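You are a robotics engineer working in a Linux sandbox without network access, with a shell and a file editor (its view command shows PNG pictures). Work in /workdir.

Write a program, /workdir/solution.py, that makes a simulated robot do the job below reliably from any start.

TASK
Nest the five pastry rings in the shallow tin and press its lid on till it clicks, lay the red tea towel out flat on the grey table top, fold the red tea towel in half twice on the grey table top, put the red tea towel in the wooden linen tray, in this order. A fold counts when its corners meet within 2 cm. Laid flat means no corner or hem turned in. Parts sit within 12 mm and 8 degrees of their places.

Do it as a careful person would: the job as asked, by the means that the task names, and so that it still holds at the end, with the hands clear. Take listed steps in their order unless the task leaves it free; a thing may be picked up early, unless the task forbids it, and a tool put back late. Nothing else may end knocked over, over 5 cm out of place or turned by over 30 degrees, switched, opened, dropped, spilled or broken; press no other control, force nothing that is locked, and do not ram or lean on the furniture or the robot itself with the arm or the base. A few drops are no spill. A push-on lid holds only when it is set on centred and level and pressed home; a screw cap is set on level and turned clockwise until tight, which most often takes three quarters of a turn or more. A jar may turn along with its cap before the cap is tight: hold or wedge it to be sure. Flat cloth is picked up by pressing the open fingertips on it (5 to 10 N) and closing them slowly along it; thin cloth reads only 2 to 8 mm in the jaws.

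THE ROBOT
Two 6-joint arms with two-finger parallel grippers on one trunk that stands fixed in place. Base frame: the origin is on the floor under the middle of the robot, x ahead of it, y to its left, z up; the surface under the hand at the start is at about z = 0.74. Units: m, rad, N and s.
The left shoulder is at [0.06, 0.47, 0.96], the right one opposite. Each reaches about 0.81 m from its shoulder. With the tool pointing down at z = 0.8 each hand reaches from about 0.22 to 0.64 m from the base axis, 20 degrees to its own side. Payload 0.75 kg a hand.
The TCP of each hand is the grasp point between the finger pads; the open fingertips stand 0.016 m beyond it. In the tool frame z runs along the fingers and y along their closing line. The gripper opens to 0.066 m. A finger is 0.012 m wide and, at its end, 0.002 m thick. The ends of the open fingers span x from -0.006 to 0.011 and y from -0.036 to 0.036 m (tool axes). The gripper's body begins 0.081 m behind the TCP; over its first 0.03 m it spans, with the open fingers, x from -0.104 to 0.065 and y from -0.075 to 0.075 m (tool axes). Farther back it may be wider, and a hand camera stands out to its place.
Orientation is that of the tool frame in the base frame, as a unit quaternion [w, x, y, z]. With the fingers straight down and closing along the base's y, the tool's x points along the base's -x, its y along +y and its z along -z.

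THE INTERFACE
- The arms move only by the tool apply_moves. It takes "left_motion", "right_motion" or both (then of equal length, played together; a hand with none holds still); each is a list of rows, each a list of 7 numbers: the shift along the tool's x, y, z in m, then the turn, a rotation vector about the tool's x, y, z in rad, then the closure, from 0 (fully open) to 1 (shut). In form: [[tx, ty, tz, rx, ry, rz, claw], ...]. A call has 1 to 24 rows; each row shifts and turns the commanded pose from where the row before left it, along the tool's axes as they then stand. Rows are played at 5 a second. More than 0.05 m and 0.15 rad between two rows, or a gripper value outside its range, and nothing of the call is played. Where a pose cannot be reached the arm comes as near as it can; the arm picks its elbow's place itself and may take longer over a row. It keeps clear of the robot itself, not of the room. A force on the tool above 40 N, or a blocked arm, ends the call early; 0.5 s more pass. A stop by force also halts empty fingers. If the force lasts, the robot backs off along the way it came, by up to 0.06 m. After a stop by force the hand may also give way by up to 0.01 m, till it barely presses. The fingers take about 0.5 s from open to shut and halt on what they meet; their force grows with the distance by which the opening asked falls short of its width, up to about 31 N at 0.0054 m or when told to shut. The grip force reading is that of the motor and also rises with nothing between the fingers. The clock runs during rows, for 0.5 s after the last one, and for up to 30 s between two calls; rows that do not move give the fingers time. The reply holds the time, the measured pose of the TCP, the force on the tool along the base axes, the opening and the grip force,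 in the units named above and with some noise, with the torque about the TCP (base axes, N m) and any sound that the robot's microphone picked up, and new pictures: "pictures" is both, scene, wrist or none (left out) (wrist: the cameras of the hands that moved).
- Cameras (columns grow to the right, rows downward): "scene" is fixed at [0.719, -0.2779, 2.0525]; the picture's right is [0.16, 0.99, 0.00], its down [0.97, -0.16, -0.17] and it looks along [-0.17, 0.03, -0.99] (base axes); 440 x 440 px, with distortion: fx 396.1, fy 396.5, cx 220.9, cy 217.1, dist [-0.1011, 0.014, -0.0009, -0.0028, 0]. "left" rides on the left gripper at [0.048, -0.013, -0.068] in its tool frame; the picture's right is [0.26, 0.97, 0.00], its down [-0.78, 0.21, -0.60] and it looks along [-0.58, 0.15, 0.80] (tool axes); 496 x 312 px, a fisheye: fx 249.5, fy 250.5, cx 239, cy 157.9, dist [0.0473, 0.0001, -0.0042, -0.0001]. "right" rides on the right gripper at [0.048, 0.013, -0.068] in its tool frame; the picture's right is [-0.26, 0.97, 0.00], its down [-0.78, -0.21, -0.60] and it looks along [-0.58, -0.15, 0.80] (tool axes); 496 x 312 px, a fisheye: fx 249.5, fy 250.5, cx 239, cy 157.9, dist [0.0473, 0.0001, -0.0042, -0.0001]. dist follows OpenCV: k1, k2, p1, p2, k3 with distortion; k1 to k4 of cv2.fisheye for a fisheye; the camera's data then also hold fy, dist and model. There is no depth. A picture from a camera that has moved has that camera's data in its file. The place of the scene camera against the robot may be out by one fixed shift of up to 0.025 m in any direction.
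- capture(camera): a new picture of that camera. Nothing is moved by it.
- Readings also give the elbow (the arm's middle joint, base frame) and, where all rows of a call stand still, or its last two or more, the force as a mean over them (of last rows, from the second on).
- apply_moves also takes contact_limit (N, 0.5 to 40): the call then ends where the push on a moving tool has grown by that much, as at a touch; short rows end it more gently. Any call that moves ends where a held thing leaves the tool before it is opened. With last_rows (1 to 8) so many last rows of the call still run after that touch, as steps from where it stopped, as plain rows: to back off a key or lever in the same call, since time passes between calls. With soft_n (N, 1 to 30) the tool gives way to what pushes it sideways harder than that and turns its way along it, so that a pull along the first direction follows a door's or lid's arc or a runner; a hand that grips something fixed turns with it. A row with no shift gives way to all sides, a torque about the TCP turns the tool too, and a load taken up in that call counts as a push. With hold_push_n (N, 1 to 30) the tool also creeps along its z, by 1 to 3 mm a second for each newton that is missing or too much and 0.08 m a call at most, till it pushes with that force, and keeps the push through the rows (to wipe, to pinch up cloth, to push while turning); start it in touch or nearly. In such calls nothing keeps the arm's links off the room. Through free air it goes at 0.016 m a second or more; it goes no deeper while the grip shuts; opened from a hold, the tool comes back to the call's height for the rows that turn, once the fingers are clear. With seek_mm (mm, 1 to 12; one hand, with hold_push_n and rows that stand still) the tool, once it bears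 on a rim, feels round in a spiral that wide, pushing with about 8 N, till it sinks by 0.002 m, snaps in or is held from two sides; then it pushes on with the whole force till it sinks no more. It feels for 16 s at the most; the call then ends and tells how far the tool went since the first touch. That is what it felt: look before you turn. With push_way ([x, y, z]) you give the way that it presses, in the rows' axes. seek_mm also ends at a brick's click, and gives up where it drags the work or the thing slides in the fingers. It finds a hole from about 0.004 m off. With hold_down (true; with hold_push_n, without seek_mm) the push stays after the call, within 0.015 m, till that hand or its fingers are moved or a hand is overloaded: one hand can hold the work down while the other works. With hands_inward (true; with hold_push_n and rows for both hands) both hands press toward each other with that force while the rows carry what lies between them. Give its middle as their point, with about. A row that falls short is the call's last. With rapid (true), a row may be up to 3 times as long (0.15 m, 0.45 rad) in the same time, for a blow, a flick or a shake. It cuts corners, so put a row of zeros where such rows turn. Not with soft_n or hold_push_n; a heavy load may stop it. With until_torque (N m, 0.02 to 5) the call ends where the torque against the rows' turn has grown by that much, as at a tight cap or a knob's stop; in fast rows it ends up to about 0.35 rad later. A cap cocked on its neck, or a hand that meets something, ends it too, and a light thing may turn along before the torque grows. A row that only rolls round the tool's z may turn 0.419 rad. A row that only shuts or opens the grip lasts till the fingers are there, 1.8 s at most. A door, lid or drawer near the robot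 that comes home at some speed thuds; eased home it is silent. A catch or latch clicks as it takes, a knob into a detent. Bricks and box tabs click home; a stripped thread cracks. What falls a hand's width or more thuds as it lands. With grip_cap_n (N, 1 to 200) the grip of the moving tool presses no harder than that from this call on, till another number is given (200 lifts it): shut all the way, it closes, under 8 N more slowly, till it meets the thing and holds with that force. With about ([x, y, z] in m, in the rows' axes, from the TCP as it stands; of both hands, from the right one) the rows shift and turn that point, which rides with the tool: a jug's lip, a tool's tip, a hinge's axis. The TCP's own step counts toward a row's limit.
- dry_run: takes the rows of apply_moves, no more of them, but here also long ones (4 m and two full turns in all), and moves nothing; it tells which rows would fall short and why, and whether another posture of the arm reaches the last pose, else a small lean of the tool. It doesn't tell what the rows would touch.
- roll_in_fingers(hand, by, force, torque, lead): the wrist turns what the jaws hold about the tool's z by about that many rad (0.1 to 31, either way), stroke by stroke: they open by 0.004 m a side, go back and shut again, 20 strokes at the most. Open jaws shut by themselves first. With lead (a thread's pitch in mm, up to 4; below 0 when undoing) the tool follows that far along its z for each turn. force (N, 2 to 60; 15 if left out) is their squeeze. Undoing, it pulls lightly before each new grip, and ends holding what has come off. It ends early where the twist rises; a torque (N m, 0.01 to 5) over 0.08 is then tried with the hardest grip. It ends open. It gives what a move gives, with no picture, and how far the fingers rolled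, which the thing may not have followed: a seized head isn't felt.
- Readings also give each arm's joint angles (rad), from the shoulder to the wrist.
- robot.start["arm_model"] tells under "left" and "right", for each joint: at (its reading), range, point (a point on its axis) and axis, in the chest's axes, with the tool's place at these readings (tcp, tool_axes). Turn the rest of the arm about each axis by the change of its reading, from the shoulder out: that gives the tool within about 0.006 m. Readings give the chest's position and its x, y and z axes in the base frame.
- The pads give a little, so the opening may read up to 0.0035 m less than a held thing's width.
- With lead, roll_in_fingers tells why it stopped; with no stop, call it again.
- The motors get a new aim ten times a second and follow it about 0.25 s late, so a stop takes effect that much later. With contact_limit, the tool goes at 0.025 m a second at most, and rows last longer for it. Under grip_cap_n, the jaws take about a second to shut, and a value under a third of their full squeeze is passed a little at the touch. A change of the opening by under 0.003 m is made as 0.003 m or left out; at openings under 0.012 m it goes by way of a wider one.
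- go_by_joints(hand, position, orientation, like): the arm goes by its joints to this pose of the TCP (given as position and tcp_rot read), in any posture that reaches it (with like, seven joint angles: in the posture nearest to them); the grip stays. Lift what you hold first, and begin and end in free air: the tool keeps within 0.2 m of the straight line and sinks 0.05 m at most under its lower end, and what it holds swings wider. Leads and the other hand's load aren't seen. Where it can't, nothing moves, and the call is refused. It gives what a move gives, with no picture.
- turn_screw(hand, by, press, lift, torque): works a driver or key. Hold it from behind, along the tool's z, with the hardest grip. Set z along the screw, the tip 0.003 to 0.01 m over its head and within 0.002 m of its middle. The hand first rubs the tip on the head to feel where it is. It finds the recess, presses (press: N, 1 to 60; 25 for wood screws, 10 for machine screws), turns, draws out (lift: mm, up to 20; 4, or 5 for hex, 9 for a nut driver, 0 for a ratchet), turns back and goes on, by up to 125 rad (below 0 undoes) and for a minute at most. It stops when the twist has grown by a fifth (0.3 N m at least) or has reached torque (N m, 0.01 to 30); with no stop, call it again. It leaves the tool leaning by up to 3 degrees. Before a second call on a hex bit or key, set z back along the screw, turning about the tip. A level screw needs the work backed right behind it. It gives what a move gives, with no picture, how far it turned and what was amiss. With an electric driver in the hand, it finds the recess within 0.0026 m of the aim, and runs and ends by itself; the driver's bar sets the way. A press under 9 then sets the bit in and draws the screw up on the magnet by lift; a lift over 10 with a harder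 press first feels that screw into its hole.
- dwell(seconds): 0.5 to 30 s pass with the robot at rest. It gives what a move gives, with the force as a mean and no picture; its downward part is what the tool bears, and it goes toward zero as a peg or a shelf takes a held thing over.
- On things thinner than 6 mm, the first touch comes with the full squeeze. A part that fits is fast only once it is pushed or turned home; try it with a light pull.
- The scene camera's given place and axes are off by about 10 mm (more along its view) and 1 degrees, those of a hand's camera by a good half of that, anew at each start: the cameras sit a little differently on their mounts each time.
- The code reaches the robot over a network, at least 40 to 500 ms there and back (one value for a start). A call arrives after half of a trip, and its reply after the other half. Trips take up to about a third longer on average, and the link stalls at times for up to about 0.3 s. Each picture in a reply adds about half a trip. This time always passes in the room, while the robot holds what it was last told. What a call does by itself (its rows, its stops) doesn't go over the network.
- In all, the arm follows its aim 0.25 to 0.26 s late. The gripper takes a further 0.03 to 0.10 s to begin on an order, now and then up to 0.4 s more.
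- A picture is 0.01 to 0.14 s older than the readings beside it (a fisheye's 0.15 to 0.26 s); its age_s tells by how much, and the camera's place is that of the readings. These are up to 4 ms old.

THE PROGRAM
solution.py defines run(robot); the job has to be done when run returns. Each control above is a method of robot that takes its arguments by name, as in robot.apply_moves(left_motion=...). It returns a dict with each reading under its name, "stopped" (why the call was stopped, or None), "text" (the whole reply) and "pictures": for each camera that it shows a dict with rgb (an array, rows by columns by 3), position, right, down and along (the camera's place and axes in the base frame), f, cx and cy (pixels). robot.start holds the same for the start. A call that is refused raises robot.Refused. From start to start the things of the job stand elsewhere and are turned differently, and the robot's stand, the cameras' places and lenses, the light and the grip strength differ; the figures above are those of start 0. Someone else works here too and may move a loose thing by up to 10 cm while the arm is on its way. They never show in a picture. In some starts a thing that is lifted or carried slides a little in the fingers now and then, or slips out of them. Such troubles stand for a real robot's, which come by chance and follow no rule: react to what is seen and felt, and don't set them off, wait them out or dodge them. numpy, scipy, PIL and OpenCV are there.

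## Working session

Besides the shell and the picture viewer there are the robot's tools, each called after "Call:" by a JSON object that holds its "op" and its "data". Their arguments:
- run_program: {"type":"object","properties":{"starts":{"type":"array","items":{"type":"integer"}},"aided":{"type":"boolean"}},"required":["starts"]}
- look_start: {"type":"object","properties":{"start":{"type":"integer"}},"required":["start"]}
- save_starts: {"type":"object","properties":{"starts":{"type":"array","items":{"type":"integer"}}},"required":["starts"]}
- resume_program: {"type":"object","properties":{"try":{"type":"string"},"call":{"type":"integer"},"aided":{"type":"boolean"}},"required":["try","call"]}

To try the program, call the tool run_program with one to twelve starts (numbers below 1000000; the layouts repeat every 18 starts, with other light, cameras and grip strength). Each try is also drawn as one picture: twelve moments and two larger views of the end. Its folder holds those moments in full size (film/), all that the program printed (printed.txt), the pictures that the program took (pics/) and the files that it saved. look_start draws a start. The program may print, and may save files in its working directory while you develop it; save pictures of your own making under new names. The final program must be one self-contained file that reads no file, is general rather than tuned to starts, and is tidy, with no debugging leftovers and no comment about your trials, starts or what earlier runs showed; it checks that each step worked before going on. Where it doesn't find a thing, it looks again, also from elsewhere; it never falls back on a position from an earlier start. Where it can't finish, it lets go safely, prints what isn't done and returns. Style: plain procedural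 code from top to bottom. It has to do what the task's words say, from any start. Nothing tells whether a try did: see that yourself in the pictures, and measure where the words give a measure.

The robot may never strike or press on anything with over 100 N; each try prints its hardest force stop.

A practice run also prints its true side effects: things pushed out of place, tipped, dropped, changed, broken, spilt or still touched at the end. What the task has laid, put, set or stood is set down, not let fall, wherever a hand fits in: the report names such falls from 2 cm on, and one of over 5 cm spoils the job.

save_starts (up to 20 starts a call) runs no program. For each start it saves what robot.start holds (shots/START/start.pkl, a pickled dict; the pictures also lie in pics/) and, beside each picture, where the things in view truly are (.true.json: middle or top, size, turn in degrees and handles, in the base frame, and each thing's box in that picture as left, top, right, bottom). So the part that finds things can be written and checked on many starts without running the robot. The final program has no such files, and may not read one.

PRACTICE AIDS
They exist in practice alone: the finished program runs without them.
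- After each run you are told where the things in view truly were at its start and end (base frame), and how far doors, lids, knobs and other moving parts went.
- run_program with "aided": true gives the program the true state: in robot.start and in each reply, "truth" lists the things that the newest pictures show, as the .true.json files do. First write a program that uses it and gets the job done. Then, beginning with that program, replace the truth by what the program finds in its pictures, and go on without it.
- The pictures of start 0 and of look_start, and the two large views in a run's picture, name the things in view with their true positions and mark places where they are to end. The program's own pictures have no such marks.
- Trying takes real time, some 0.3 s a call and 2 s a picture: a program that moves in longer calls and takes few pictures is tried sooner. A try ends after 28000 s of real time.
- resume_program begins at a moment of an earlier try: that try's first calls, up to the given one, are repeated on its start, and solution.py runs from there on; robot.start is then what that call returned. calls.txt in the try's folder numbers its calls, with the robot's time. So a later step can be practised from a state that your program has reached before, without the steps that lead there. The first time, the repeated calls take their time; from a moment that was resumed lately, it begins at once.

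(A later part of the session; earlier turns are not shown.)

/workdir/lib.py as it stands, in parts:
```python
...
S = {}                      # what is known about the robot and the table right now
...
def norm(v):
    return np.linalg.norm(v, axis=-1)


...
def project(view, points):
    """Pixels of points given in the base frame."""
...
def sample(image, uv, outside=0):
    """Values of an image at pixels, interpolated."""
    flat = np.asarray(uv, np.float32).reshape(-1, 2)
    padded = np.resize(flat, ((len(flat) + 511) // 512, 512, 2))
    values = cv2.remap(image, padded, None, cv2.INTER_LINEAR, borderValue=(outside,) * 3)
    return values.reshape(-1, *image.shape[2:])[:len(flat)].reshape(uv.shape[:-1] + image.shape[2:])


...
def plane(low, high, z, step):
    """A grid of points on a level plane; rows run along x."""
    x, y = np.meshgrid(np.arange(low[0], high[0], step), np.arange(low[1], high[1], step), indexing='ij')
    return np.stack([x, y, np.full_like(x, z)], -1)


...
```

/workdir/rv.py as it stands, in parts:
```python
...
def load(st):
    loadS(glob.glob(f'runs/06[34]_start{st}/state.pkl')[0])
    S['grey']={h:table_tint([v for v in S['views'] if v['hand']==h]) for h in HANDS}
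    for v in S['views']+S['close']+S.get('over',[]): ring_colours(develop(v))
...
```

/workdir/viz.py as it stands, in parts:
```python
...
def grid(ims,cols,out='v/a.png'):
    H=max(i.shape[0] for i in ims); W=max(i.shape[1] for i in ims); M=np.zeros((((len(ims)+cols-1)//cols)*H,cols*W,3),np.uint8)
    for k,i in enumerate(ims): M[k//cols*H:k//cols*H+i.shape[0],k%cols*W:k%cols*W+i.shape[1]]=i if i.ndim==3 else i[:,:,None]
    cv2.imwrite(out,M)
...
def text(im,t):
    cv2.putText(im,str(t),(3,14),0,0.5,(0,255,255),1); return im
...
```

```bash
cd /workdir; cat exp/e16.py exp/e28.py exp/e33.py; cat src/40_calib.py
```

```text
def run(robot):
    restore(robot, '/workdir/runs/017_start7/held.pkl'); fresh()
    y = -0.12; z = S['table']; half = 0.16
    carry([((0.40, y, z + 0.51), half, 0)], rest=8)
    sweep([(x, y, z + u) for x, u in [(0.48, .51), (0.56, .51), (0.64, .51), (0.645, .51), (0.64, .48), (0.62, .41), (0.58, .34), (0.53, .28)]], half)
    towel_truth('swung')
    carry([((0.36, y, z + 0.12), half, 0), ((0.272, y, z + 0.04), half, 0), ((0.292, y, z + 0.008), half, 0)], speed=0.12)
    towel_truth('laid')
    for h in HANDS: unpinch(h, np.array([-0.02, 0, 0]))
    towel_truth('end')
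    overview('top')
    c = towel_truth('flat'); save('flat')
    for h, a, b in (('right', 1, 2), ('left', 0, 3)):
        yaw = heading(c[b] - c[a]) - 90 * SIDE[h]
        p = at_height((c[a] + c[b]) / 2 + 0.014 * level(yaw), z)
        R = level_axes(h, p, yaw)
        move(h, p - R @ PAD + 0.08 * UP, R)
        print(pinch(h, p, R, 0.054, 8))
    c = towel_truth('pinched'); save('mid')
    carry([((0.45, y, z + 0.15), half, 0), ((0.43, y, z + 0.3), half, 0)], rest=4)
    c = towel_truth('hang'); save('mid_hang')
    carry([((0.43, -0.0, z + 0.3), half, 90)], rest=4)
    c = towel_truth('turned')
    carry([((0.44, -0.01, z + 0.23), half, 90), ((0.44, -0.06, z + 0.19), half, 90), ((0.44, -0.21, z + 0.02), half, 90)], rest=1, speed=0.12)
    c = towel_truth('laid')
    let_go()
    c = towel_truth('fold 1')
    overview('top')
    save(); savelog()
def run(robot):
    rejoin(robot, '029_start7'); fresh()
    z = S['table'] = 0.742; y = -0.12
    S['facing'] = {'left': 45, 'right': -45}
    width, inset = 0.044, 0.007
    c = np.array(truth()['red tea towel']['own_corners'])
    grips = {}
    for h, k in (('left', 0), ('right', 1)):
        yaw = S['facing'][h]
        corner, a, b, score = see_corner(h, c[k] + [0.012, 0, 0], yaw, -yaw)
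        if corner[0] < 0.245:
            p = corner + [0.025, -0.014 * SIDE[h], 0]
            slide(h, p, p + [0.265 - corner[0], 0, 0], 0)
            corner, a, b, score = see_corner(h, at_height([0.26, c[k, 1]], z), yaw, -yaw)
        d = (a + b) / 2
        p = corner + (inset + width / 2) * level(d)
        R = rot(np.radians(0.7) * np.cross(level(d), UP)) @ hand_axes(d + 90 * SIDE[h])
        print(h, corner, d, p, 'outer lower by', (R[:, 1] * np.sign(R[:, 1] @ level(d)))[2] * width)
        grips[h] = (p, R)
    pinch_all(grips, width)
    c = pairs('pinched'); print(c[0] - tips('left'), c[1] - tips('right'))
    half = held_half(); print(half)
    if min(gap(h) for h in HANDS) < 0.001: save(); savelog(); return
    half = 0.148
    carry([((0.36, y, z + 0.2), half, 0), ((0.36, y, z + 0.5), half, 0), ((0.27, y, z + 0.5), half, 0), ((0.26, y, z + 0.49), half, 0)], rest=10)
    c = pairs('hang'); print(c[0] - tips('left'), c[1] - tips('right')); look('left'); look('right')
    sweep([(0.26 + d, y, z + u + 0.01) for d, u in ((0.02, .476), (0.05, .46), (0.08, .435), (.12, .398), (.16, .356), (.2, .315), (.24, .275), (.27, .245), (.285, .235), (.29, .23))], half, 0)
    c = pairs('half laid')
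    x = (c[2, 0] + c[3, 0]) / 2; y = (c[2, 1] + c[3, 1]) / 2 + 0.002
    carry([((x + 0.2, y, z + 0.21), half, 0), ((x + 0.13, y, z + 0.15), half, 0), ((x + 0.08, y, z + 0.09), half, 0)], speed=0.15, rest=1)
    c = pairs('near'); look('left'); look('right'); save('near')
    off = {'left': np.array([0.001, 0.002, 0]), 'right': np.array([0.006, 0.003, -0.002])}
    goal = {h: at_height(c[k], 0.749 + 0.018) + off[h] + [0.025, -0.027 * SIDE[h], 0] for h, k in (('left', 3), ('right', 2))}
    R = {h: hand_axes(S['facing'][h]) for h in HANDS}
    go_tips({h: [(goal[h] + [0.008, 0, 0.025], R[h]), (goal[h], R[h])] for h in HANDS}, speed=0.08, rest=1)
    c = pairs('over'); look('left'); look('right')
    jaws({h: 0.05 for h in HANDS}, rows=3)
    c = pairs('opened'); look('left'); look('right')
    travel({h: [(tool(h)[0] + 0.08 * UP, tool(h)[1])] for h in HANDS}, speed=0.12)
    c = pairs('fold 1'); look('left'); look('right'); snap()
    save(); savelog()
def run(robot):
    rejoin(robot, '047_start7'); fresh(); n = variant()
    z = S['table'] = 0.742; y = -0.12
    t = truth()['red tea towel']; c = np.array(t['own_corners'])
    travel({'left': [(np.array([0.48, 0.1, 0.9]), hand_axes(-45))], 'right': [(np.array([0.28, -0.05, 0.9]), hand_axes(-45))]})
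    grips = {}; width = 0.048
    for h, guess, inward, side in (('left', np.array([0.52, 0.05, z]), -135, 90), ('right', at_height(c[0], z), -45, 90)):
        corner, a, b, score = look_at_corner(h, guess, inward, side, z + (0.008 if h == 'left' else 0.003))
        d = (a + b) / 2
        inset = 0.003 if h == 'left' else -0.004
        p = at_height(corner, z + 0.003) + (inset + width / 2) * level(d)
        if h == 'right': p += level(d - 90) * (0.0, 0.006, -0.006)[n]
        grips[h] = (p, corner_axes(h, p, d, side), level(d))
    S['facing'] = {'left': 45, 'right': 135}
    gather(grips, width, follow=1.25); look('left'); look('right')
    c = pairs('pinched'); print(c[0] - tips('right'), c[3] - tips('right'))
    half = held_half(); print(half)
    if min(gap(h) for h in HANDS) < 0.001: save(); savelog(); return
    half = 0.102
    m = (tips('left') + tips('right')) / 2
    carry([((m[0], -0.02, z + 0.15), half, -90), ((m[0], -0.06, z + 0.41), half, -85), ((0.33, y, z + 0.41), half, 0), ((0.27, y, z + 0.38), half, 0), ((0.27, y, z + 0.36), half, 0)], rest=14)
    c = pairs('hang'); print(c.tolist()); look('left'); look('right'); save('hang')
    sweep([(0.27 + d, y, z + u) for d, u in ((0.02, .35), (0.05, .335), (0.08, .31), (.12, .272), (.16, .23), (.2, .19), (.24, .15), (.265, .128), (.275, .12))], half, 0)
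    c = pairs('half laid'); print(c.tolist())
    x = c[1:3, 0].mean(); y = c[1:3, 1].mean() + 0.003 + 0.122
    carry([((x + 0.16, y, z + 0.13), half, 0), ((x + 0.08, y, z + 0.09), half, 0)], speed=0.15, rest=1)
    c = pairs('near'); look('left'); look('right'); save('near')
    guess = tips('left') + [-0.08, 0.025, -0.09]
    ch = chart(S['pics'][-2], guess - 0.11, guess + 0.11, z + 0.006); k = find_corner(ch, guess, -45); draw_chart(ch, [k]); print('left bottom corner', k)
    goal = {'right': at_height(c[1:3].mean(0), 0.767) + [0.031, 0.026, 0]}
    goal['left'] = goal['right'] + [k[0][0] + 0.025 - goal['right'][0], 2 * half, 0.002]
    R = {h: hand_axes(S['facing'][h]) for h in HANDS}
    go_tips({h: [(goal[h] + [0.008, 0, 0.025], R[h]), (goal[h], R[h])] for h in HANDS}, speed=0.08, rest=1)
    c = pairs('over'); print(c.tolist()); look('left'); look('right')
    jaws({h: 0.05 for h in HANDS}, rows=3)
    travel({h: [(tool(h)[0] + 0.08 * UP, tool(h)[1])] for h in HANDS}, speed=0.12)
    c = pairs('fold 2'); print(c.tolist(), spread(c)); look('left'); look('right'); snap()
    save(); savelog()


# ---------------------------------------------------------------- finding the arms' errors

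SURVEY = {   # x, y, z, yaw, tilt, roll: varied views of the table in front of each arm
    'left': [(0.30, 0.36, 1.08, -15, 20, -30), (0.25, 0.26, 1.06, -60, 30, 10), (0.28, 0.14, 0.97, -65, 30, 30),
             (0.33, 0.13, 0.96, -60, 20, -15), (0.40, 0.12, 0.98, -80, -25, 10), (0.49, 0.12, 1.06, -35, 15, -5),
             (0.45, 0.13, 1.06, 40, -30, -25), (0.30, 0.13, 0.99, 35, -10, -30), (0.28, 0.14, 0.94, -5, 25, 30),
             (0.30, 0.20, 1.02, 0, -20, 0), (0.42, 0.24, 0.99, -10, -25, 0)],
    'right': [(0.26, -0.48, 1.10, 10, 10, 30), (0.27, -0.38, 1.10, 85, 0, -30), (0.47, -0.39, 1.03, 55, 30, -30),
              (0.52, -0.24, 1.06, 55, -5, -20), (0.49, -0.22, 0.95, 85, -35, -30), (0.39, -0.18, 1.01, 65, 5, 25),
              (0.26, -0.22, 0.93, 50, 15, -30), (0.32, -0.20, 1.01, -45, -15, 30), (0.28, -0.37, 0.94, 25, 25, 25),
              (0.34, -0.42, 1.08, 0, -20, 0), (0.38, -0.20, 1.04, 0, -20, 0)]}
ERROR_SPREAD = np.r_[[0.03] * 6, [0.006] * 3, [0.01] * 3, [0.002] * 3, [0.003] * 3, [0.004] * 6]


def feature_tracks(views):
    """Features seen in three or more pictures: picture, point, bearing and size of each sighting."""
    sift = cv2.SIFT_create(contrastThreshold=0.02)
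    found = []
    for view in views:
        grey = cv2.normalize(view['rgb'][:, :, 1], None, 0, 230, cv2.NORM_MINMAX)
        free = cv2.erode(1 - S['fingers'][view['hand']], np.ones((11, 11), np.uint8))
        points, codes = sift.detectAndCompute(grey, free)
        if codes is None:
            points, codes = [], np.zeros((0, 128), np.float32)
        uv = np.array([p.pt for p in points]).reshape(-1, 2) - 0.25
        found.append((bearings(view, uv), np.array([p.size for p in points]),
                      np.sqrt(codes / codes.sum(1, keepdims=True))))
    first = np.cumsum([0] + [len(f[0]) for f in found])
    links = [np.zeros((0, 2), int)]
    for i, (rays_a, _, codes_a) in enumerate(found):
        for j, (rays_b, _, codes_b) in enumerate(found[:i]):
            if min(len(rays_a), len(rays_b)) < 12:
                continue
            distance = np.sqrt(np.maximum(2 - 2 * codes_a @ codes_b.T, 0))
            a, b = np.arange(len(rays_a)), distance.argmin(1)
            best = np.partition(distance, 1, axis=1)
            across = unit(np.cross(rays_a @ views[i]['axes'].T, views[j]['place'] - views[i]['place']))
            good = ((best[:, 0] < 0.78 * best[:, 1]) & (distance.argmin(0)[b] == a)
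                    & (np.abs((across * (rays_b[b] @ views[j]['axes'].T)).sum(1)) < 0.22))
            a, b = a[good], b[good]
            if len(a) < 12:
                continue
            _, fits = cv2.findEssentialMat(rays_a[a, :2] / rays_a[a, 2:], rays_b[b, :2] / rays_b[b, 2:],
                                           np.eye(3), cv2.RANSAC, 0.999, 0.005)
            if fits is not None and fits.sum() >= 12:
                links.append(np.c_[first[i] + a, first[j] + b][fits.ravel() > 0])
    links = np.concatenate(links)
    graph = sparse.coo_matrix((np.ones(len(links)), tuple(links.T)), shape=(first[-1], first[-1]))
    count, point = connected_components(graph, directed=False)
    picture = np.repeat(np.arange(len(views)), np.diff(first))
    pair = point * len(views) + picture
    keep = np.bincount(pair)[pair] == 1
    keep &= np.bincount(point[keep], minlength=count)[point] >= 3
    return (picture[keep], np.unique(point[keep], return_inverse=True)[1],
            np.concatenate([f[0] for f in found])[keep], np.concatenate([f[1] for f in found])[keep])


def summed(index, values, count):
    total = np.zeros((count,) + values.shape[1:])
    np.add.at(total, index, values)
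    return total


def adjust(views, picture, point, ray, size):
    """Bundle adjustment of both arms' errors, a little play in each picture, and the features' places."""
    n, m = len(views), point.max() + 1
    spread = np.r_[ERROR_SPREAD, ERROR_SPREAD, np.tile([0.0006] * 3 + [0.002] * 3, n)]
    x = np.zeros(len(spread))
    slope = np.c_[np.zeros((6 * n, 48)), np.eye(6 * n)]
    X = None
    for scale in (30, 20, 20, 10, 10, 5, 5, 3, 2, 1.5, 1, 1, 0.7, 0.7):
        places, axes = np.zeros((n, 3)), np.zeros((n, 3, 3))
        for i, view in enumerate(views):
            first = 24 * HANDS.index(view['hand'])
            errors, give = x[first:first + 24], x[48 + 6 * i:54 + 6 * i]
            p, R = true_camera(view['hand'], view['q'], errors)
            places[i], axes[i] = p + give[:3], rot(give[3:]) @ R
            for k in range(24 if scale in (30, 5) else 0):
                p1, R1 = true_camera(view['hand'], view['q'], errors + 1e-4 * np.eye(24)[k])
                slope[6 * i:6 * i + 6, first + k] = np.r_[p1 - p, rotvec(R1 @ R.T)] / 1e-4
        seen = np.einsum('nij,nj->ni', axes[picture], ray)
        if X is None:
            M = np.eye(3) - seen[:, :, None] * seen[:, None]
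            X = np.linalg.solve(summed(point, M, m) + 1e-9 * np.eye(3),
                                summed(point, M @ places[picture][:, :, None], m))[:, :, 0]
        reach = X[point] - places[picture]
        u = unit(reach)
        miss = u - seen
        pixels = norm(miss) * views[0]['f']
        weight = (views[0]['f'] / (0.3 + 0.03 * size + 0.3 * scale)) ** 2 / (1 + (pixels / scale) ** 2)
        weight = (weight * (pixels < 4 * scale))[:, None, None]
        by_point = (np.eye(3) - u[:, :, None] * u[:, None]) / norm(reach)[:, None, None]
        by_camera = np.concatenate([-by_point, np.cross(np.eye(3), seen[:, None])], 2)
        point_t, camera_t = weight * by_point, weight * by_camera.transpose(0, 2, 1)
        point_inverse = np.linalg.inv(summed(point, point_t @ by_point, m) + 10 * np.eye(3))
        point_pull = summed(point, point_t @ miss[:, :, None], m).ravel()
        coupling = np.zeros((n, 6, m, 3))
        coupling[picture, :, point] = camera_t @ by_point
        reduced = np.einsum('amj,mjk->amk', coupling.reshape(6 * n, m, 3), point_inverse).reshape(6 * n, -1)
        coupling = coupling.reshape(6 * n, -1)
        H = block_diag(*summed(picture, camera_t @ by_camera, n)) - reduced @ coupling.T
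        g = summed(picture, camera_t @ miss[:, :, None], n).ravel() - reduced @ point_pull
        step = -np.linalg.solve(slope.T @ H @ slope + np.diag(spread ** -2.0), slope.T @ g + x / spread ** 2)
        x += step
        X -= (point_inverse @ (point_pull + coupling.T @ (slope @ step)).reshape(m, 3, 1))[:, :, 0]
    return x, X, pixels


def calibrate(views):
    """Work out from the survey's pictures where the tools and cameras truly are. True if they agree."""
    S['mount'], S['fingers'] = {}, {}
    for h in HANDS:
        own = [v for v in views if v['hand'] == h]
        S['mount'][h] = (np.mean([v['read'][1].T @ (v['position'] - v['read'][0]) for v in own], 0),
                         Rotation.from_matrix([v['read'][1].T @ camera_axes(v) for v in own]).mean().as_matrix())
        brightest = np.percentile([v['rgb'].max(2) for v in own], 85, axis=0)
        S['fingers'][h] = (brightest < 0.4 * np.percentile(brightest, 85)).astype(np.uint8)
    picture, point, ray, size = feature_tracks([place_view(v) for v in views])
    if len(picture) < 300:
        return False
    x, _, pixels = adjust(views, picture, point, ray, size)
    S['errors'] = {'left': x[:24], 'right': x[24:48]}
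    for view in views:
        place_view(view)
    well_tied = np.bincount(picture[pixels < 1.5], minlength=len(views)) > 20
    return all(sum(ok for ok, v in zip(well_tied, views) if v['hand'] == h) >= 6 for h in HANDS)


def survey():
    """Look at the table from many poses with both hands, and calibrate on these pictures."""
    views = []
    for lift in (0.0, 0.03):
        for k in range(len(SURVEY['left'])):
            poses = {h: [(np.array(SURVEY[h][k][:3]) + lift * UP, hand_axes(*SURVEY[h][k][3:]))] for h in HANDS}
            reply = travel(poses, claws={h: 0.0 for h in HANDS}, rest=2, pictures='wrist')
            views += [raw_view(h, reply) for h in HANDS]
        if calibrate(views):
            return views
    raise Trouble('the hand cameras could not be calibrated')
```

```bash
cd /workdir; cat rv.py t31.py viz.py last.sh; cat src/60_nest.py | sed -n 1,140p
```

```text
from viz import *
def load(st):
    loadS(glob.glob(f'runs/06[34]_start{st}/state.pkl')[0])
    S['grey']={h:table_tint([v for v in S['views'] if v['hand']==h]) for h in HANDS}
    for v in S['views']+S['close']+S.get('over',[]): ring_colours(develop(v))
import glob
def tname(n): return {'tin':'shallow tin','lid':'deep tin lid'}.get(n,n+' pastry ring')
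def draw(v,name,pose,sc=2,half=130,others={},im=None):
    im=big(v,sc) if im is None else im
    p,n,s=outline(name,pose,v['place'],others)
    dots(im,project(v,p),(255,255,255),sc,0)
    return crop(im,project(v,pose[0]+0.015*pose[1]),half,sc).copy() if half else im
def inview(v,p,m=20):
    uv=project(v,p); return m<uv[0]<496-m and m<uv[1]<312-m
from viz import *
import json,glob
def things(st):
    T={}
    for f in glob.glob(f'shots/{st}/pics/*.true.json')+glob.glob(f'shots/{(st+18)%36}/pics/*.true.json'):
        for t in json.load(open(f))['things']: T[t['name']]=t
    return T
def rect(t):
    return np.array([[1,1],[1,-1],[-1,-1],[-1,1]])*np.array(t['size'][:2])/2@rot_z(np.radians(t['yaw']))[:2,:2].T+t.get('centre',t.get('top'))[:2]
if __name__=='__main__':
  for st in range(18):
    T=things(st)
    b=rect(T['pastry board']); tr=rect(T['wooden linen tray']); co=rect(T['wooden coaster']); tin=T['shallow tin']['centre']
    L=np.r_[b,co,circ(tin,0.035)[:,:2]]
    best=max((((L@level(a+90)[:2]).min()-(tr@level(a+90)[:2]).max()),a) for a in range(-12,13))
    print(st,'edge %.3f'%(T['grey table top']['top'][0]-0.39),'board %.3f yaw %d'%(b[:,1].min(),T['pastry board']['yaw']),'tin %.3f'%(tin[1]-0.035),'coaster %.3f'%co[:,1].min(),'tray %.3f'%tr[:,1].max(),T['wooden linen tray']['centre'][:2],T['wooden linen tray']['yaw'],'slot %.3f'%(L[:,1].min()-tr[:,1].max()),'best',np.round(best,3),'straight+4cm %.3f'%(L[:,1].min()-T['wooden linen tray']['centre'][1]-0.13+0.04), 'table right', T['grey table top']['top'][1]-0.59, T['wooden linen tray']['size'])
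from lib import *
def big(view,sc=2):
    return cv2.resize(view['rgb'][:,:,::-1],None,fx=sc,fy=sc,interpolation=cv2.INTER_CUBIC)
def circ(c,r,axis=(0,0,1),n=64):
    a=np.linspace(0,2*np.pi,n); M=swing(UP,unit(axis)) if unit(axis)[2]>-0.99 else np.eye(3)
    return np.array(c)+np.stack([r*np.cos(a),r*np.sin(a),0*a],-1)@M.T
def line(im,uv,col,sc=2,closed=False):
    cv2.polylines(im,[np.round(((uv+0.5)*sc-0.5)*16).astype(np.int32)],closed,col,1,cv2.LINE_AA,4)
def dots(im,uv,col,sc=2,r=1):
    for p in np.reshape(uv,(-1,2)): cv2.circle(im,tuple(np.round((p+0.5)*sc-0.5).astype(int).tolist()),r,col,-1)
def grid(ims,cols,out='v/a.png'):
    H=max(i.shape[0] for i in ims); W=max(i.shape[1] for i in ims); M=np.zeros((((len(ims)+cols-1)//cols)*H,cols*W,3),np.uint8)
    for k,i in enumerate(ims): M[k//cols*H:k//cols*H+i.shape[0],k%cols*W:k%cols*W+i.shape[1]]=i if i.ndim==3 else i[:,:,None]
    cv2.imwrite(out,M)
def crop(im,uv,half,sc=2):
    c=(np.array(uv)*sc).astype(int); p=cv2.copyMakeBorder(im,half,half,half,half,0); c=np.clip(c,0,[im.shape[1],im.shape[0]])
    return p[c[1]:c[1]+2*half,c[0]:c[0]+2*half]
def text(im,t):
    cv2.putText(im,str(t),(3,14),0,0.5,(0,255,255),1); return im
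def loadS(path):
    S.clear(); S.update(pickle.load(open(path,'rb')))
#!/bin/bash
cd /workdir; n=$(ls runs | tail -1 | cut -c1-3); for d in runs/${n}_*; do echo "== $d $(tail -1 $d/calls.txt)"; cut -c1-${1:-200} $d/out.txt; done


# ---------------------------------------------------------------- nesting the rings and closing the tin

ARM = 'left'                # the arm on whose side they lie
PAD_X = 0.0035              # the middle of the finger pads in the tool's x
ABOVE_ALL = 0.835           # a height of the TCP at which the empty hand clears the things
CARRY = 0.803               # a height of its foot at which a carried thing clears the others
TIN_FLOOR = 0.004
LID_SEAT = 0.006            # where the lid's edge comes to rest on the tin
KNOB = (0.047, 0.022)       # height and width
BODY = np.array([[x, y, z] for z, back, side in ((-0.081, -0.104, 0.075), (-0.06, 0.035, 0.03))
                 for x in np.linspace(back, 0.065, 5) for y in np.linspace(-side, side, 5)])
OVERVIEW = [(0.27, 0.29, 0, -20), (0.27, 0.17, -20, -20), (0.27, 0.05, -20, -20), (0.37, 0.11, -20, -20),
            (0.42, 0.17, -40, -20), (0.52, 0.17, -40, 0), (0.57, 0.23, 20, -10), (0.45, 0.30, 10, -15)]


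def viewing(h, point, R, distance):
    """Where the TCP is when its camera sees this point well, just above the fingers."""
    return point - R @ (S['mount'][h][0] + distance * unit([-0.47, 0.1 * SIDE[h], 0.88]))


def held_pose(view=None):
    p, R = view['tool'] if view else tool(ARM)
    return p + R @ S['held'][1], R @ S['held'][2]


def picture(reply=None):
    """A picture from the working hand; what that hand holds is masked."""
    view = ring_colours(look(ARM, reply))
    view['with held'] = view['free'].copy()
    if S['held']:
        foot, axis = held_pose(view)
        a = np.linspace(0, 2 * np.pi, 32)
        for _, r, low, high in TUBES[S['held'][0]]:
            hull = [np.c_[(r + 0.001) * np.cos(a), (r + 0.001) * np.sin(a), z + 0 * a] for z in (low, high)]
            cover(view, foot + np.concatenate(hull) @ swing(UP, axis).T, view['free'])
    return view


def safe_height():
    """How high the TCP has to be for the hand, and what it holds, to pass over the things."""
    if not S['held']:
        return ABOVE_ALL
    return max(ABOVE_ALL, CARRY + norm(S['held'][1]))


def fly_and_look(pose, **options):
    return picture(fly(ARM, pose, safe_height(), rest=2, pictures='wrist', **options))


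def overview(shift=0.0):
    views = []
    for x, y, yaw, tilt in OVERVIEW:
        R = hand_axes(yaw + 400 * shift, tilt)
        views.append(fly_and_look((viewing(ARM, np.array([x + abs(shift) / 2, y + shift, 0.75]), R, 0.27), R)))
    return views


def others_than(*names):
    held = S['held'][:1] if S['held'] else ()
    return {name: pose for name, pose in S['things'].items() if name not in names + held}


def nested(name):
    if name not in S['things'] or 'tin' not in S['things'] or S['held'] and S['held'][0] == name:
        return False
    (foot, axis), (base, up) = S['things'][name], S['things']['tin']
    return (norm((foot - base)[:2]) < 0.011 and abs(foot[2] - base[2] - TIN_FLOOR) < 0.0045
            and degrees_between(axis, up) < (7 if name == 'red' else 20))


def note(name, pose):
    """Keep where a thing is; the rings in the tin go along with it."""
    if name == 'tin' and name in S['things'] and norm(pose[0] - S['things'][name][0]) > 0.004:
        for ring in list(filter(nested, RINGS)):
            S['things'][ring] = (S['things'][ring][0] + pose[0] - S['things'][name][0], pose[1])
    S['things'][name] = pose


def candidates(name, views):
    """Poses at which these pictures may show a thing. A filled tin is known by its largest ring."""
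    if name == 'tin' and nested('red'):
        return [(foot - TIN_FLOOR * axis, axis) for (foot, axis), _ in search_round('red', views, {})[:2]]
    return [pose for pose, score in search_round(name, views, others_than(name))[:3] if score > 0.7 * SEEN]


def close_look(point, yaw, distance=0.14, tilt=5):
    """A picture of a point from near by, with about this heading and tilt of the hand."""
    choices = []
    for turn in (0, -20, 20, -40, 40, -70, 70):
        for lean in range(-30, 46, 5):
            R = hand_axes(yaw + turn, lean)
            pose = raised((viewing(ARM, point, R, distance), R), safe_height())
            choices.append((abs(turn) / 40 + abs(lean - tilt) / 30, pose, []))
    return fly_and_look(handiest(ARM, choices))


def confirm(name, pose):
    """Look from two sides, near by, whether a thing is about here, and keep where it is if so."""
    place = middle_of(name, pose)
    views = [close_look(place, heading(place - shoulder(ARM)) + turn) for turn in (40, -10)]
    shown = 'red' if name == 'tin' and nested('red') else name
    others = others_than(name, shown) if shown == name else {}
    pose, score = fit_round(shown, (pose[0] + TIN_FLOOR * UP * (shown != name), pose[1]), views,
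                            (12, 8, 5, 4, 3, 2, 1.5), others)
    if score < SURE:
        pose, score = max((pose, score), best_stance(shown, middle_of(shown, pose), views, others), key=second)
    trace('confirm', shown, pose, score, views)
    if min(score - 0.05, fit_round(shown, pose, views[-1:], (1.5,), others)[1]) < SEEN:
        return False
    if shown != name:
        trust = np.diag([0.002, 0.002, 0.0005, 0.01, 0.01, 0.01]) ** 2
        ring, pose = pose, fit_round(name, (pose[0] - TIN_FLOOR * UP, UP), views, (4, 3, 2, 1.5), {shown: pose}, trust)[0]
        note(name, pose)
        note(shown, ring)
        trace('tin', name, pose, score, views)
    else:
        note(name, pose)
    return True


def locate(name):
    """Find out exactly where a thing is; search the table for it if it is not where it was last seen."""
    if name in S['things'] and confirm(name, S['things'][name]):
        return
    for shift in (0.0, 0.05, -0.05):
        for pose in candidates(name, overview(shift)):
            if confirm(name, pose):
                return
    raise Trouble(f'the {name} part was not found')


def hindrance(name, width):
    """A cost, for a pose of the hand, that grows as the fingers or the gripper come near other things."""
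    shape = np.r_[finger_points(width, 1), finger_points(width, -1), BODY]

    def cost(p, R):
        points = p + shape @ R.T
        ground = np.where(inside(S['board'], points) > -0.003, TABLE + BOARD[2], TABLE)
```

```bash
cd /workdir; sed -n 140,480p src/60_nest.py
```

```text
        ground = np.where(inside(S['board'], points) > -0.003, TABLE + BOARD[2], TABLE)
        rooms = [points[:, 2] - ground + 0.003, np.maximum(S['tub'].query(points[:, :2])[0], points[:, 2] - TUB_TOP)]
        for other, (foot, axis) in others_than(name).items():
            along = (points - foot) @ axis
            across = norm(points - foot - along[:, None] * axis)
            rooms.append(np.maximum(across - TUBES[other][0][1], along - TUBES[other][-1][3]))
        return 300 * max(0.0, 0.007 - np.min(rooms)) + 10 * np.mean(np.min(rooms, axis=0) < 0.003)
    return cost


def holding(size):
    return size - 0.0055 < gap(ARM) < size + 0.004


def take(name, grips, size):
    """Grip a thing in the best of these ways (cost, pose) and lift it. True if it is in the hand."""
    foot, axis = S['things'][name]
    out, width = axis if axis[2] > 0.7 else UP, min(JAW, size + 0.015)
    p, R = handiest(ARM, [(cost, pose, [at_height(pose[0], 0.85)]) for cost, pose in grips], hindrance(name, width))
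    print('take', name, 'hindrance', hindrance(name, width)(p, R), 'slack', slack(ARM, p, R), 'tilt', degrees_between(-R[:, 2], axis))
    fly(ARM, (p + 0.03 * out, R), ABOVE_ALL, claw=claw_for(width))
    settle(ARM, p + 0.014 * out, R, within=0.0012, tries=2)
    settle(ARM, p, R, within=0.0015, tries=2, speed=0.05)
    jaws({ARM: size + 0.002}, rows=1)
    jaws({ARM: 0.0}, rows=1)
    p, R = tool(ARM)
    S['held'] = (name, R.T @ (foot - p), R.T @ axis)
    travel({ARM: [(p + 0.012 * out, R), (at_height(p, max(safe_height(), p[2] + 0.02)), R)]}, speed=0.12)
    print('gap', gap(ARM), S['reading'][ARM + '_grip_force'])
    return still_held(size)


def still_held(size):
    """Whether the thing is still in the fingers; they are opened if it is not."""
    if S['held'] and not holding(size):
        S['held'] = None
        jaws({ARM: JAW}, rows=1)
    return bool(S['held'])


def grip_tilt():
    """How far the fingers lean against the held thing's axis, in degrees."""
    return degrees_between(S['held'][2], -UP)


def top_grips(name, height, beyond):
    """Grips across a standing thing's axis at this height, the fingertips reaching so far past it."""
    foot, axis = S['things'][name]
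    point, grips = foot + height * axis, []
    for turn in range(-105, 106, 15):
        for tilt in range(-30, 61, 5):
            R = swing(UP, axis) @ hand_axes(heading(point - shoulder(ARM)) + turn, tilt)
            grips.append((abs(turn) / 200 + abs(tilt) / 25, (point - R @ [PAD_X, 0, TIP - beyond], R)))
    return grips


def side_grips(name):
    """Grips across a lying ring, near its rim, from which the hand can tip it upright."""
    foot, axis = S['things'][name]
    point, grips = foot + (RING_HEIGHT - 0.008) * axis, []
    for roll in range(-20, 21, 5):
        for tilt in range(-35, 30, 5):
            R = rot(np.radians(roll) * axis) @ swing(level(heading(axis)), axis) @ hand_axes(heading(axis), tilt)
            grips.append((abs(roll) / 30 + (tilt + 35) / 20, (point - R @ [PAD_X, 0, TIP - 0.004], R)))
    return grips


def measure_held(view, reaches=(10, 6, 4, 3, 2, 1.5)):
    """Find in a picture how the thing sits in the hand. True if it is seen there."""
    name, (p, R) = S['held'][0], view['tool']
    turned = block_diag(R, R)
    trust = turned @ np.diag([0.004, 0.002, 0.003, 0.04, 0.2, 0.1]) ** 2 @ turned.T
    (foot, axis), score = fit_round(name, held_pose(view), [dict(view, free=view['with held'])], reaches, trust=trust)
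    trace('held', name, (foot, axis), score, [view], R.T @ (foot - p), R.T @ axis)
    if score > 0.9 * SEEN:
        S['held'] = (name, R.T @ (foot - p), R.T @ axis)
    return score > 0.9 * SEEN


def check_held(view):
    """Measure the held thing, and search wider for it if it has slid in the fingers."""
    return measure_held(view) or measure_held(view, (30, 22, 16, 10, 6, 4, 3, 2, 1.5))


def upright(foot, R):
    """The tool pose, with axes near R, at which the held thing stands level with its foot here."""
    R = swing(R @ S['held'][2], UP) @ R
    return foot - R @ S['held'][1], R


def placing_axes(foot):
    """The axes with which the hand best sets the held thing down here."""
    poses = {turn: upright(foot, hand_axes(heading(foot - shoulder(ARM)) + turn)) for turn in range(-120, 121, 10)}
    choices = [(abs(turn) / 90, pose, [pose[0] + 0.06 * UP]) for turn, pose in poses.items()]
    return handiest(ARM, choices, hindrance(S['held'][0], gap(ARM) + 0.008))[1]


def let_go(width):
    """Open the fingers and lift them off the thing."""
    jaws({ARM: width}, rows=2)
    S['things'][S['held'][0]] = held_pose()
    S['held'] = None
    p, R = tool(ARM)
    move(ARM, p + 0.018 * UP, R, speed=0.08)
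    return picture(move(ARM, p + 0.04 * UP, R, claw=0, rest=1, pictures='wrist'))


def set_aside():
    """Stand the held thing on a free part of the board, leaning as little as the gripper's body allows."""
    name, choices = S['held'][0], []
    radius = TUBES[name][0][1]
    check_held(picture())
    for spot in plane((0.28, 0.0), (0.5, 0.4), TABLE + BOARD[2], 0.02).reshape(-1, 3):
        room = min([norm((spot - foot)[:2]) - TUBES[other][0][1] for other, (foot, _) in others_than().items()])
        if min(inside(S['board'], spot), room) < radius + 0.012:
            continue
        for yaw in range(-180, 180, 20):
            R = upright(spot, hand_axes(yaw))[1]
            lean = max(0.0, degrees_between(-R[:, 2], UP) - 55)
            R = rot(np.radians(lean) * unit(np.cross(-R[:, 2], UP))) @ R
            p = spot + (0.001 + radius * np.sin(np.radians(lean))) * UP - R @ S['held'][1]
            choices.append((-10 * min(room, 0.07), (p, R), [at_height(p, 0.85)]))
    p, R = handiest(ARM, choices, hindrance(name, gap(ARM) + 0.014))
    print('aside', p, 'tilt', degrees_between(-R[:, 2], UP), 'lean', degrees_between(R @ S['held'][2], UP), hindrance(name, gap(ARM) + 0.014)(p, R))
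    fly(ARM, (p + 0.02 * UP, R), safe_height() + 0.02)
    settle(ARM, p + 0.006 * UP, R, tries=1, speed=0.06)
    settle(ARM, p, R, within=0.0015, tries=2, speed=0.04)
    let_go(gap(ARM) + 0.014)
    S['things'][name] = (at_height(S['things'][name][0], TABLE + BOARD[2]), UP)


def stand_up(name):
    """Set up a ring that lies on its side. One that has toppled off the board has its foot toward the board."""
    foot, axis = S['things'][name]
    depths = [inside(S['board'], foot + along * axis) for along in (0, RING_HEIGHT)]
    if depths[1] > depths[0]:
        S['things'][name] = (foot + RING_HEIGHT * axis, -axis)
    if take(name, side_grips(name), 2 * RINGS[name]):
        set_aside()


def seat_tin():
    """Draw the empty tin onto the board with a fingertip if it rests on the board's edge."""
    for _ in range(3):
        foot, axis = S['things']['tin']
        depth = inside(S['board'], foot)
        print('tin depth', depth, 'tilt', degrees_between(axis, UP))
        if degrees_between(axis, UP) < 6 and (depth > 0.013 or foot[2] < TABLE + BOARD[2] / 2):
            return
        spots = [at_height(foot, TABLE + BOARD[2]) + far * level(way)
                 for far in np.arange(0.01, 0.037, 0.002) for way in range(0, 360, 10)]
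        rooms = [min(norm((spot - place)[:2]) - TUBES[other][0][1] - 0.035
                     for other, (place, _) in others_than('tin').items()) for spot in spots]
        spot = spots[np.argmax([min(inside(S['board'], spot), 0.022) + 3 * min(room - 0.006, 0)
                                - 0.1 * norm(spot - foot) for spot, room in zip(spots, rooms)])]
        way, z = unit((spot - foot) * [1, 1, 0]), TABLE + BOARD[2] + TIN_FLOOR + 0.002
        start, end = at_height(foot + 0.018 * way, z), at_height(spot + 0.0245 * way, z)
        choices = [(abs(turn - 90) / 90, (start - R @ [PAD_X, 0, TIP], R), [])
                   for turn, R in ((turn, hand_axes(heading(way) + side * turn)) for turn in (60, 90, 120) for side in (-1, 1))]
        p, R = handiest(ARM, choices, hindrance('tin', 0.0))
        fly(ARM, (p + 0.03 * UP, R), ABOVE_ALL, claw=1)
        settle(ARM, p, R, within=0.0015, tries=2, speed=0.04)
        move(ARM, p + end - start, R, speed=0.04)
        travel({ARM: [(p + end - start - 0.004 * way + 0.004 * UP, R), (at_height(p + end - start, ABOVE_ALL), R)]}, speed=0.1)
        jaws({ARM: JAW}, rows=1)
        S['things']['tin'] = (spot, UP)
        locate('tin')


def measure_target(name, view, reach):
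    """Find the tin, or a ring in it, anew in this picture. True if it is there."""
    foot = S['things'][name][0]
    if name in ('tin', 'red'):
        trust = np.diag([0.004, 0.004, 0.0007, 0.01, 0.01, 0.01]) ** 2
        reaches = [r for r in (14, 9, 6, 4, 3, 2, 1.5) if r < 1500 * reach]
        (foot, _), score = fit_round(name, (foot, UP), [view], reaches, others_than(name, 'lid'), trust)
    else:
        foot, score = fit_rim(name, foot, view, reach)
        if score < SEEN:
            return measure_target('red', view, 0.003) and nested(name)
    trace('target', name, (foot, UP), score, [view])
    if score > SEEN:
        note(name, (foot, UP))
    return score > SEEN


def line_up(goal, R, size):
    """Bring the held thing's foot to this point, by sight. Returns the last picture."""
    for _ in range(4):
        view = picture(settle(ARM, *upright(goal, R), tries=1, speed=0.07, rest=1, pictures='wrist'))
        if not holding(size) or not measure_held(view, (6, 4, 3, 2, 1.5)) or norm((held_pose()[0] - goal)[:2]) < 0.0012:
            break
    print('off', (held_pose()[0] - goal) * 1000)
    return view


def insert(name, target):
    """Lower the held ring into the tin or the next larger ring, and let it go."""
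    size = 2 * RINGS[name]
    for _ in range(5):
        rim = S['things'][target][0] + TUBES[target][-1][3] * UP
        R = placing_axes(rim)
        view = fly_and_look(upright(rim + 0.025 * UP + 0.02 * unit(-R[:, 0] * [1, 1, 0]), R))
        if not still_held(size):
            return
        if not check_held(view) or degrees_between(R @ S['held'][2], UP) > 40:
            break
        if not measure_target(target, view, 0.01):
            locate('tin')
            continue
        rim = S['things'][target][0] + TUBES[target][-1][3] * UP
        view = line_up(rim + 0.005 * UP, R, size)
        if not still_held(size):
            return
        if norm((held_pose()[0] - rim)[:2]) > 0.003:
            continue
        floor = S['things']['tin'][0][2] + TIN_FLOOR
        p, R = upright(at_height(rim, floor + 0.001), R)
        below = -np.min((np.r_[finger_points(size, 1), finger_points(size, -1)] @ R.T)[:, 2])
        p[2] = max(p[2], rim[2] + below + 0.004)
        settle(ARM, *upright(rim - 0.002 * UP, R), tries=1, speed=0.03)
        print('down', (held_pose()[0] - rim) * 1000, S['reading'][ARM + '_contact_force'])
        move(ARM, p, R, speed=0.04)
        print('down', (tool(ARM)[0] - p) * 1000, S['reading'][ARM + '_contact_force'])
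        if tool(ARM)[0][2] < rim[2] + below + 0.002:
            settle(ARM, p, R, within=0.002, tries=2, speed=0.04)
        if tool(ARM)[0][2] < p[2] + 0.004:
            view = let_go(size + 0.008)
            S['things'][name] = (at_height(rim, floor), UP)
            if not measure_target(name, view, 0.005):
                locate('tin' if name != 'red' else name)
            return
    set_aside()


def nest_rings():
    order = ['tin', *RINGS]
    for _ in range(14):
        name = next((ring for ring in RINGS if not nested(ring)), None)
        if name is None:
            return
        locate(name)
        if S['things'][name][1][2] < 0.7:
            stand_up(name)
        elif not nested(name) and take(name, top_grips(name, RING_HEIGHT - 0.0045, 0.0045), 2 * RINGS[name]):
            if grip_tilt() > 32:
                set_aside()
            else:
                insert(name, order[order.index(name) - 1])
    raise Trouble('the rings would not nest')


def press_lid(R):
    """Lower the held lid over the rings onto the tin and press it home. True if it snaps."""
    tin, ring = S['things']['tin'][0], S['things']['red'][0]
    line_up(at_height((tin + ring) / 2, ring[2] + RING_HEIGHT + 0.005), R, KNOB[1])
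    if not still_held(KNOB[1]):
        return False
    settle(ARM, *upright(at_height((tin + ring) / 2, ring[2] + RING_HEIGHT - 0.004), R), tries=1, speed=0.03)
    settle(ARM, *upright(tin + 0.017 * UP, R), tries=2, speed=0.03)
    S['heard'] = ''
    for z in np.arange(0.011, -0.03, -0.003):
        snapped = 'snap' in S['heard']
        move(ARM, *upright(tin + z * UP, R), speed=0.03)
        print('press', (held_pose()[0] - tin) * 1000, S['reading'][ARM + '_contact_force'], S['heard'])
        pushing = S['reading'][ARM + '_contact_force'][2]
        if snapped or ARM in S['adrift'] or pushing > (30 if held_pose()[0][2] < tin[2] + 0.012 else 14):
            break
    move(ARM, *tool(ARM), speed=0.05)
    return 'snap' in S['heard']


def close_tin():
    for _ in range(7):
        if not S['held']:
            locate('tin')
            locate('lid')
            if S['things']['lid'][1][2] < 0.7 or not take('lid', top_grips('lid', KNOB[0], 0.005), KNOB[1]):
                continue
            if grip_tilt() > 43:
                set_aside()
                continue
        tin = S['things']['tin'][0]
        R = placing_axes(tin)
        ahead = unit(-R[:, 0] * [1, 1, 0])
        view = fly_and_look(upright(at_height(tin, CARRY) - 0.07 * R[:, 1] - 0.015 * ahead, R))
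        if not still_held(KNOB[1]):
            continue
        check_held(view)
        if not measure_target('red', view, 0.008):
            locate('tin')
            continue
        if not measure_target('tin', view, 0.003):
            note('tin', (S['things']['red'][0] - TIN_FLOOR * UP, UP))
        fly(ARM, upright(at_height(S['things']['tin'][0], CARRY), R), safe_height())
        if press_lid(R):
            let_go(KNOB[1] + 0.015)
            return
    raise Trouble('the lid would not snap on')


def level_frame(views):
    """Tip the arms' frame about the shoulders until the things on the board stand at the board's height."""
    feet = np.array([foot for foot, axis in S['things'].values() if axis[2] > 0.99 and inside(S['board'], foot) > 0.005])
    if len(feet):
        ahead = feet[:, 0] - shoulder(ARM)[0]
        turn = np.array([0.0, np.clip(np.median((feet[:, 2] - TABLE - BOARD[2]) / ahead), -0.03, 0.03), 0.0])
        print('level', turn)
        for h in HANDS:
            S['errors'][h][15:18] += turn
        for name, (foot, axis) in S['things'].items():
            S['things'][name] = (shoulder(ARM) + rot(turn) @ (foot - shoulder(ARM)), rot(turn) @ axis)
        for view in views:
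            place_view(view)


def take_stock(survey_views):
    """Find the board, the tub and, roughly, the rings, the tin and the lid."""
    views = [ring_colours(view) for view in survey_views if view['hand'] == ARM]
    for shift in (0.0, 0.05, -0.05):
        views += overview(shift)
        S['board'] = find_slab(BOARD, views, (0.1, -0.1), (0.7, 0.5))
        if S['board']:
            break
    else:
        raise Trouble('the pastry board was not found')
    for name in (*RINGS, 'tin', 'lid'):
        for pose in candidates(name, views)[:1]:
            S['things'][name] = pose
    level_frame(views + survey_views)
    S['board'] = find_slab(BOARD, views, (0.1, -0.1), (0.7, 0.5)) or S['board']
    S['tub'] = find_tub(views)
    for name, pose in S['things'].items(): trace('found', name, pose, 0, [])
```

```bash
cd /workdir; python3 t31.py | cut -c1-220; cat > t70.py <<'E'
from rv import *
ims=[]
for st in (36,38,41,50):
    load(st)
    P=plane((0.12,-0.80),(0.86,0.2),0.75,0.002)[::-1,::-1]
    best=np.zeros(P.shape[:2]); out=np.zeros(P.shape[:2]+(3,),np.uint8)
    for v in S['views']:
        uv=project(v,P); d=P-v['place']; w=(sample(v['free'],uv)>0.99)*(-d[...,2])/norm(d)**3*(-d[...,2]/norm(d))**4
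        m=w>best; out[m]=sample(v['rgb'],uv)[m]; best=np.maximum(best,w)
    ims.append(text(np.ascontiguousarray(out[:,:,::-1]),st))
grid(ims,2)
E
python3 t70.py
```

```text
0 edge 0.158 board 0.005 yaw -85 tin 0.029 coaster 0.078 tray -0.332 [0.399, -0.49] -100.0 slot 0.337 best [0.342 5.   ] straight+4cm 0.405 table right -0.7629999999999999 [0.26, 0.34, 0.035]
1 edge 0.208 board 0.092 yaw -90 tin 0.107 coaster 0.130 tray -0.279 [0.438, -0.451] -74.0 slot 0.371 best [0.375 8.   ] straight+4cm 0.453 table right -0.713 [0.26, 0.34, 0.035]
2 edge 0.158 board 0.034 yaw -91 tin 0.108 coaster 0.070 tray -0.315 [0.385, -0.451] -92.0 slot 0.349 best [ 0.353 -1.   ] straight+4cm 0.395 table right -0.7629999999999999 [0.26, 0.34, 0.035]
3 edge 0.158 board 0.042 yaw -90 tin 0.057 coaster 0.077 tray -0.255 [0.4, -0.418] -78.0 slot 0.297 best [ 0.307 12.   ] straight+4cm 0.370 table right -0.7629999999999999 [0.26, 0.34, 0.035]
4 edge 0.208 board 0.074 yaw -87 tin 0.096 coaster 0.095 tray -0.307 [0.463, -0.459] -82.0 slot 0.381 best [0.401 4.   ] straight+4cm 0.443 table right -0.713 [0.26, 0.34, 0.035]
5 edge 0.208 board 0.144 yaw -92 tin 0.131 coaster 0.129 tray -0.185 [0.438, -0.357] -74.0 slot 0.315 best [0.315 0.   ] straight+4cm 0.396 table right -0.6629999999999999 [0.26, 0.34, 0.035]
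6 edge 0.208 board 0.083 yaw -88 tin 0.076 coaster 0.089 tray -0.300 [0.451, -0.472] -106.0 slot 0.376 best [ 0.377 -3.   ] straight+4cm 0.458 table right -0.713 [0.26, 0.34, 0.035]
7 edge 0.208 board 0.092 yaw -90 tin 0.059 coaster 0.113 tray -0.320 [0.422, -0.475] -81.0 slot 0.379 best [0.4 9. ] straight+4cm 0.444 table right -0.713 [0.26, 0.34, 0.035]
8 edge 0.208 board 0.124 yaw -88 tin 0.144 coaster 0.127 tray -0.251 [0.421, -0.427] -108.0 slot 0.375 best [0.375 0.   ] straight+4cm 0.461 table right -0.6629999999999999 [0.26, 0.34, 0.035]
9 edge 0.208 board 0.092 yaw -90 tin 0.050 coaster 0.139 tray -0.367 [0.411, -0.522] -81.0 slot 0.417 best [0.441 9.   ] straight+4cm 0.482 table right -0.713 [0.26, 0.34, 0.035]
10 edge 0.208 board 0.083 yaw -92 tin 0.048 coaster 0.136 tray -0.240 [0.455, -0.428] -114.0 slot 0.288 best [0.293 9.   ] straight+4cm 0.386 table right -0.713 [0.26, 0.34, 0.035]
11 edge 0.208 board 0.065 yaw -92 tin 0.065 coaster 0.120 tray -0.343 [0.441, -0.479] -88.0 slot 0.408 best [0.412 2.   ] straight+4cm 0.454 table right -0.713 [0.26, 0.34, 0.035]
12 edge 0.208 board 0.070 yaw -94 tin 0.074 coaster 0.108 tray -0.324 [0.425, -0.471] -84.0 slot 0.394 best [0.402 6.   ] straight+4cm 0.451 table right -0.713 [0.26, 0.34, 0.035]
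13 edge 0.208 board 0.092 yaw -90 tin 0.107 coaster 0.122 tray -0.271 [0.452, -0.434] -78.0 slot 0.363 best [ 0.372 12.   ] straight+4cm 0.436 table right -0.713 [0.26, 0.34, 0.035]
14 edge 0.208 board 0.081 yaw -91 tin 0.098 coaster 0.139 tray -0.205 [0.414, -0.355] -97.0 slot 0.286 best [ 0.29 -1.  ] straight+4cm 0.346 table right -0.713 [0.26, 0.34, 0.035]
15 edge 0.208 board 0.092 yaw -90 tin 0.066 coaster 0.162 tray -0.250 [0.446, -0.436] -113.0 slot 0.316 best [ 0.327 -7.   ] straight+4cm 0.412 table right -0.713 [0.26, 0.34, 0.035]
16 edge 0.208 board 0.062 yaw -95 tin 0.079 coaster 0.107 tray -0.224 [0.458, -0.398] -73.0 slot 0.286 best [ 0.298 12.   ] straight+4cm 0.370 table right -0.713 [0.26, 0.34, 0.035]
17 edge 0.208 board 0.092 yaw -90 tin 0.080 coaster 0.117 tray -0.232 [0.403, -0.376] -85.0 slot 0.312 best [0.327 5.   ] straight+4cm 0.366 table right -0.713 [0.26, 0.34, 0.035]
```

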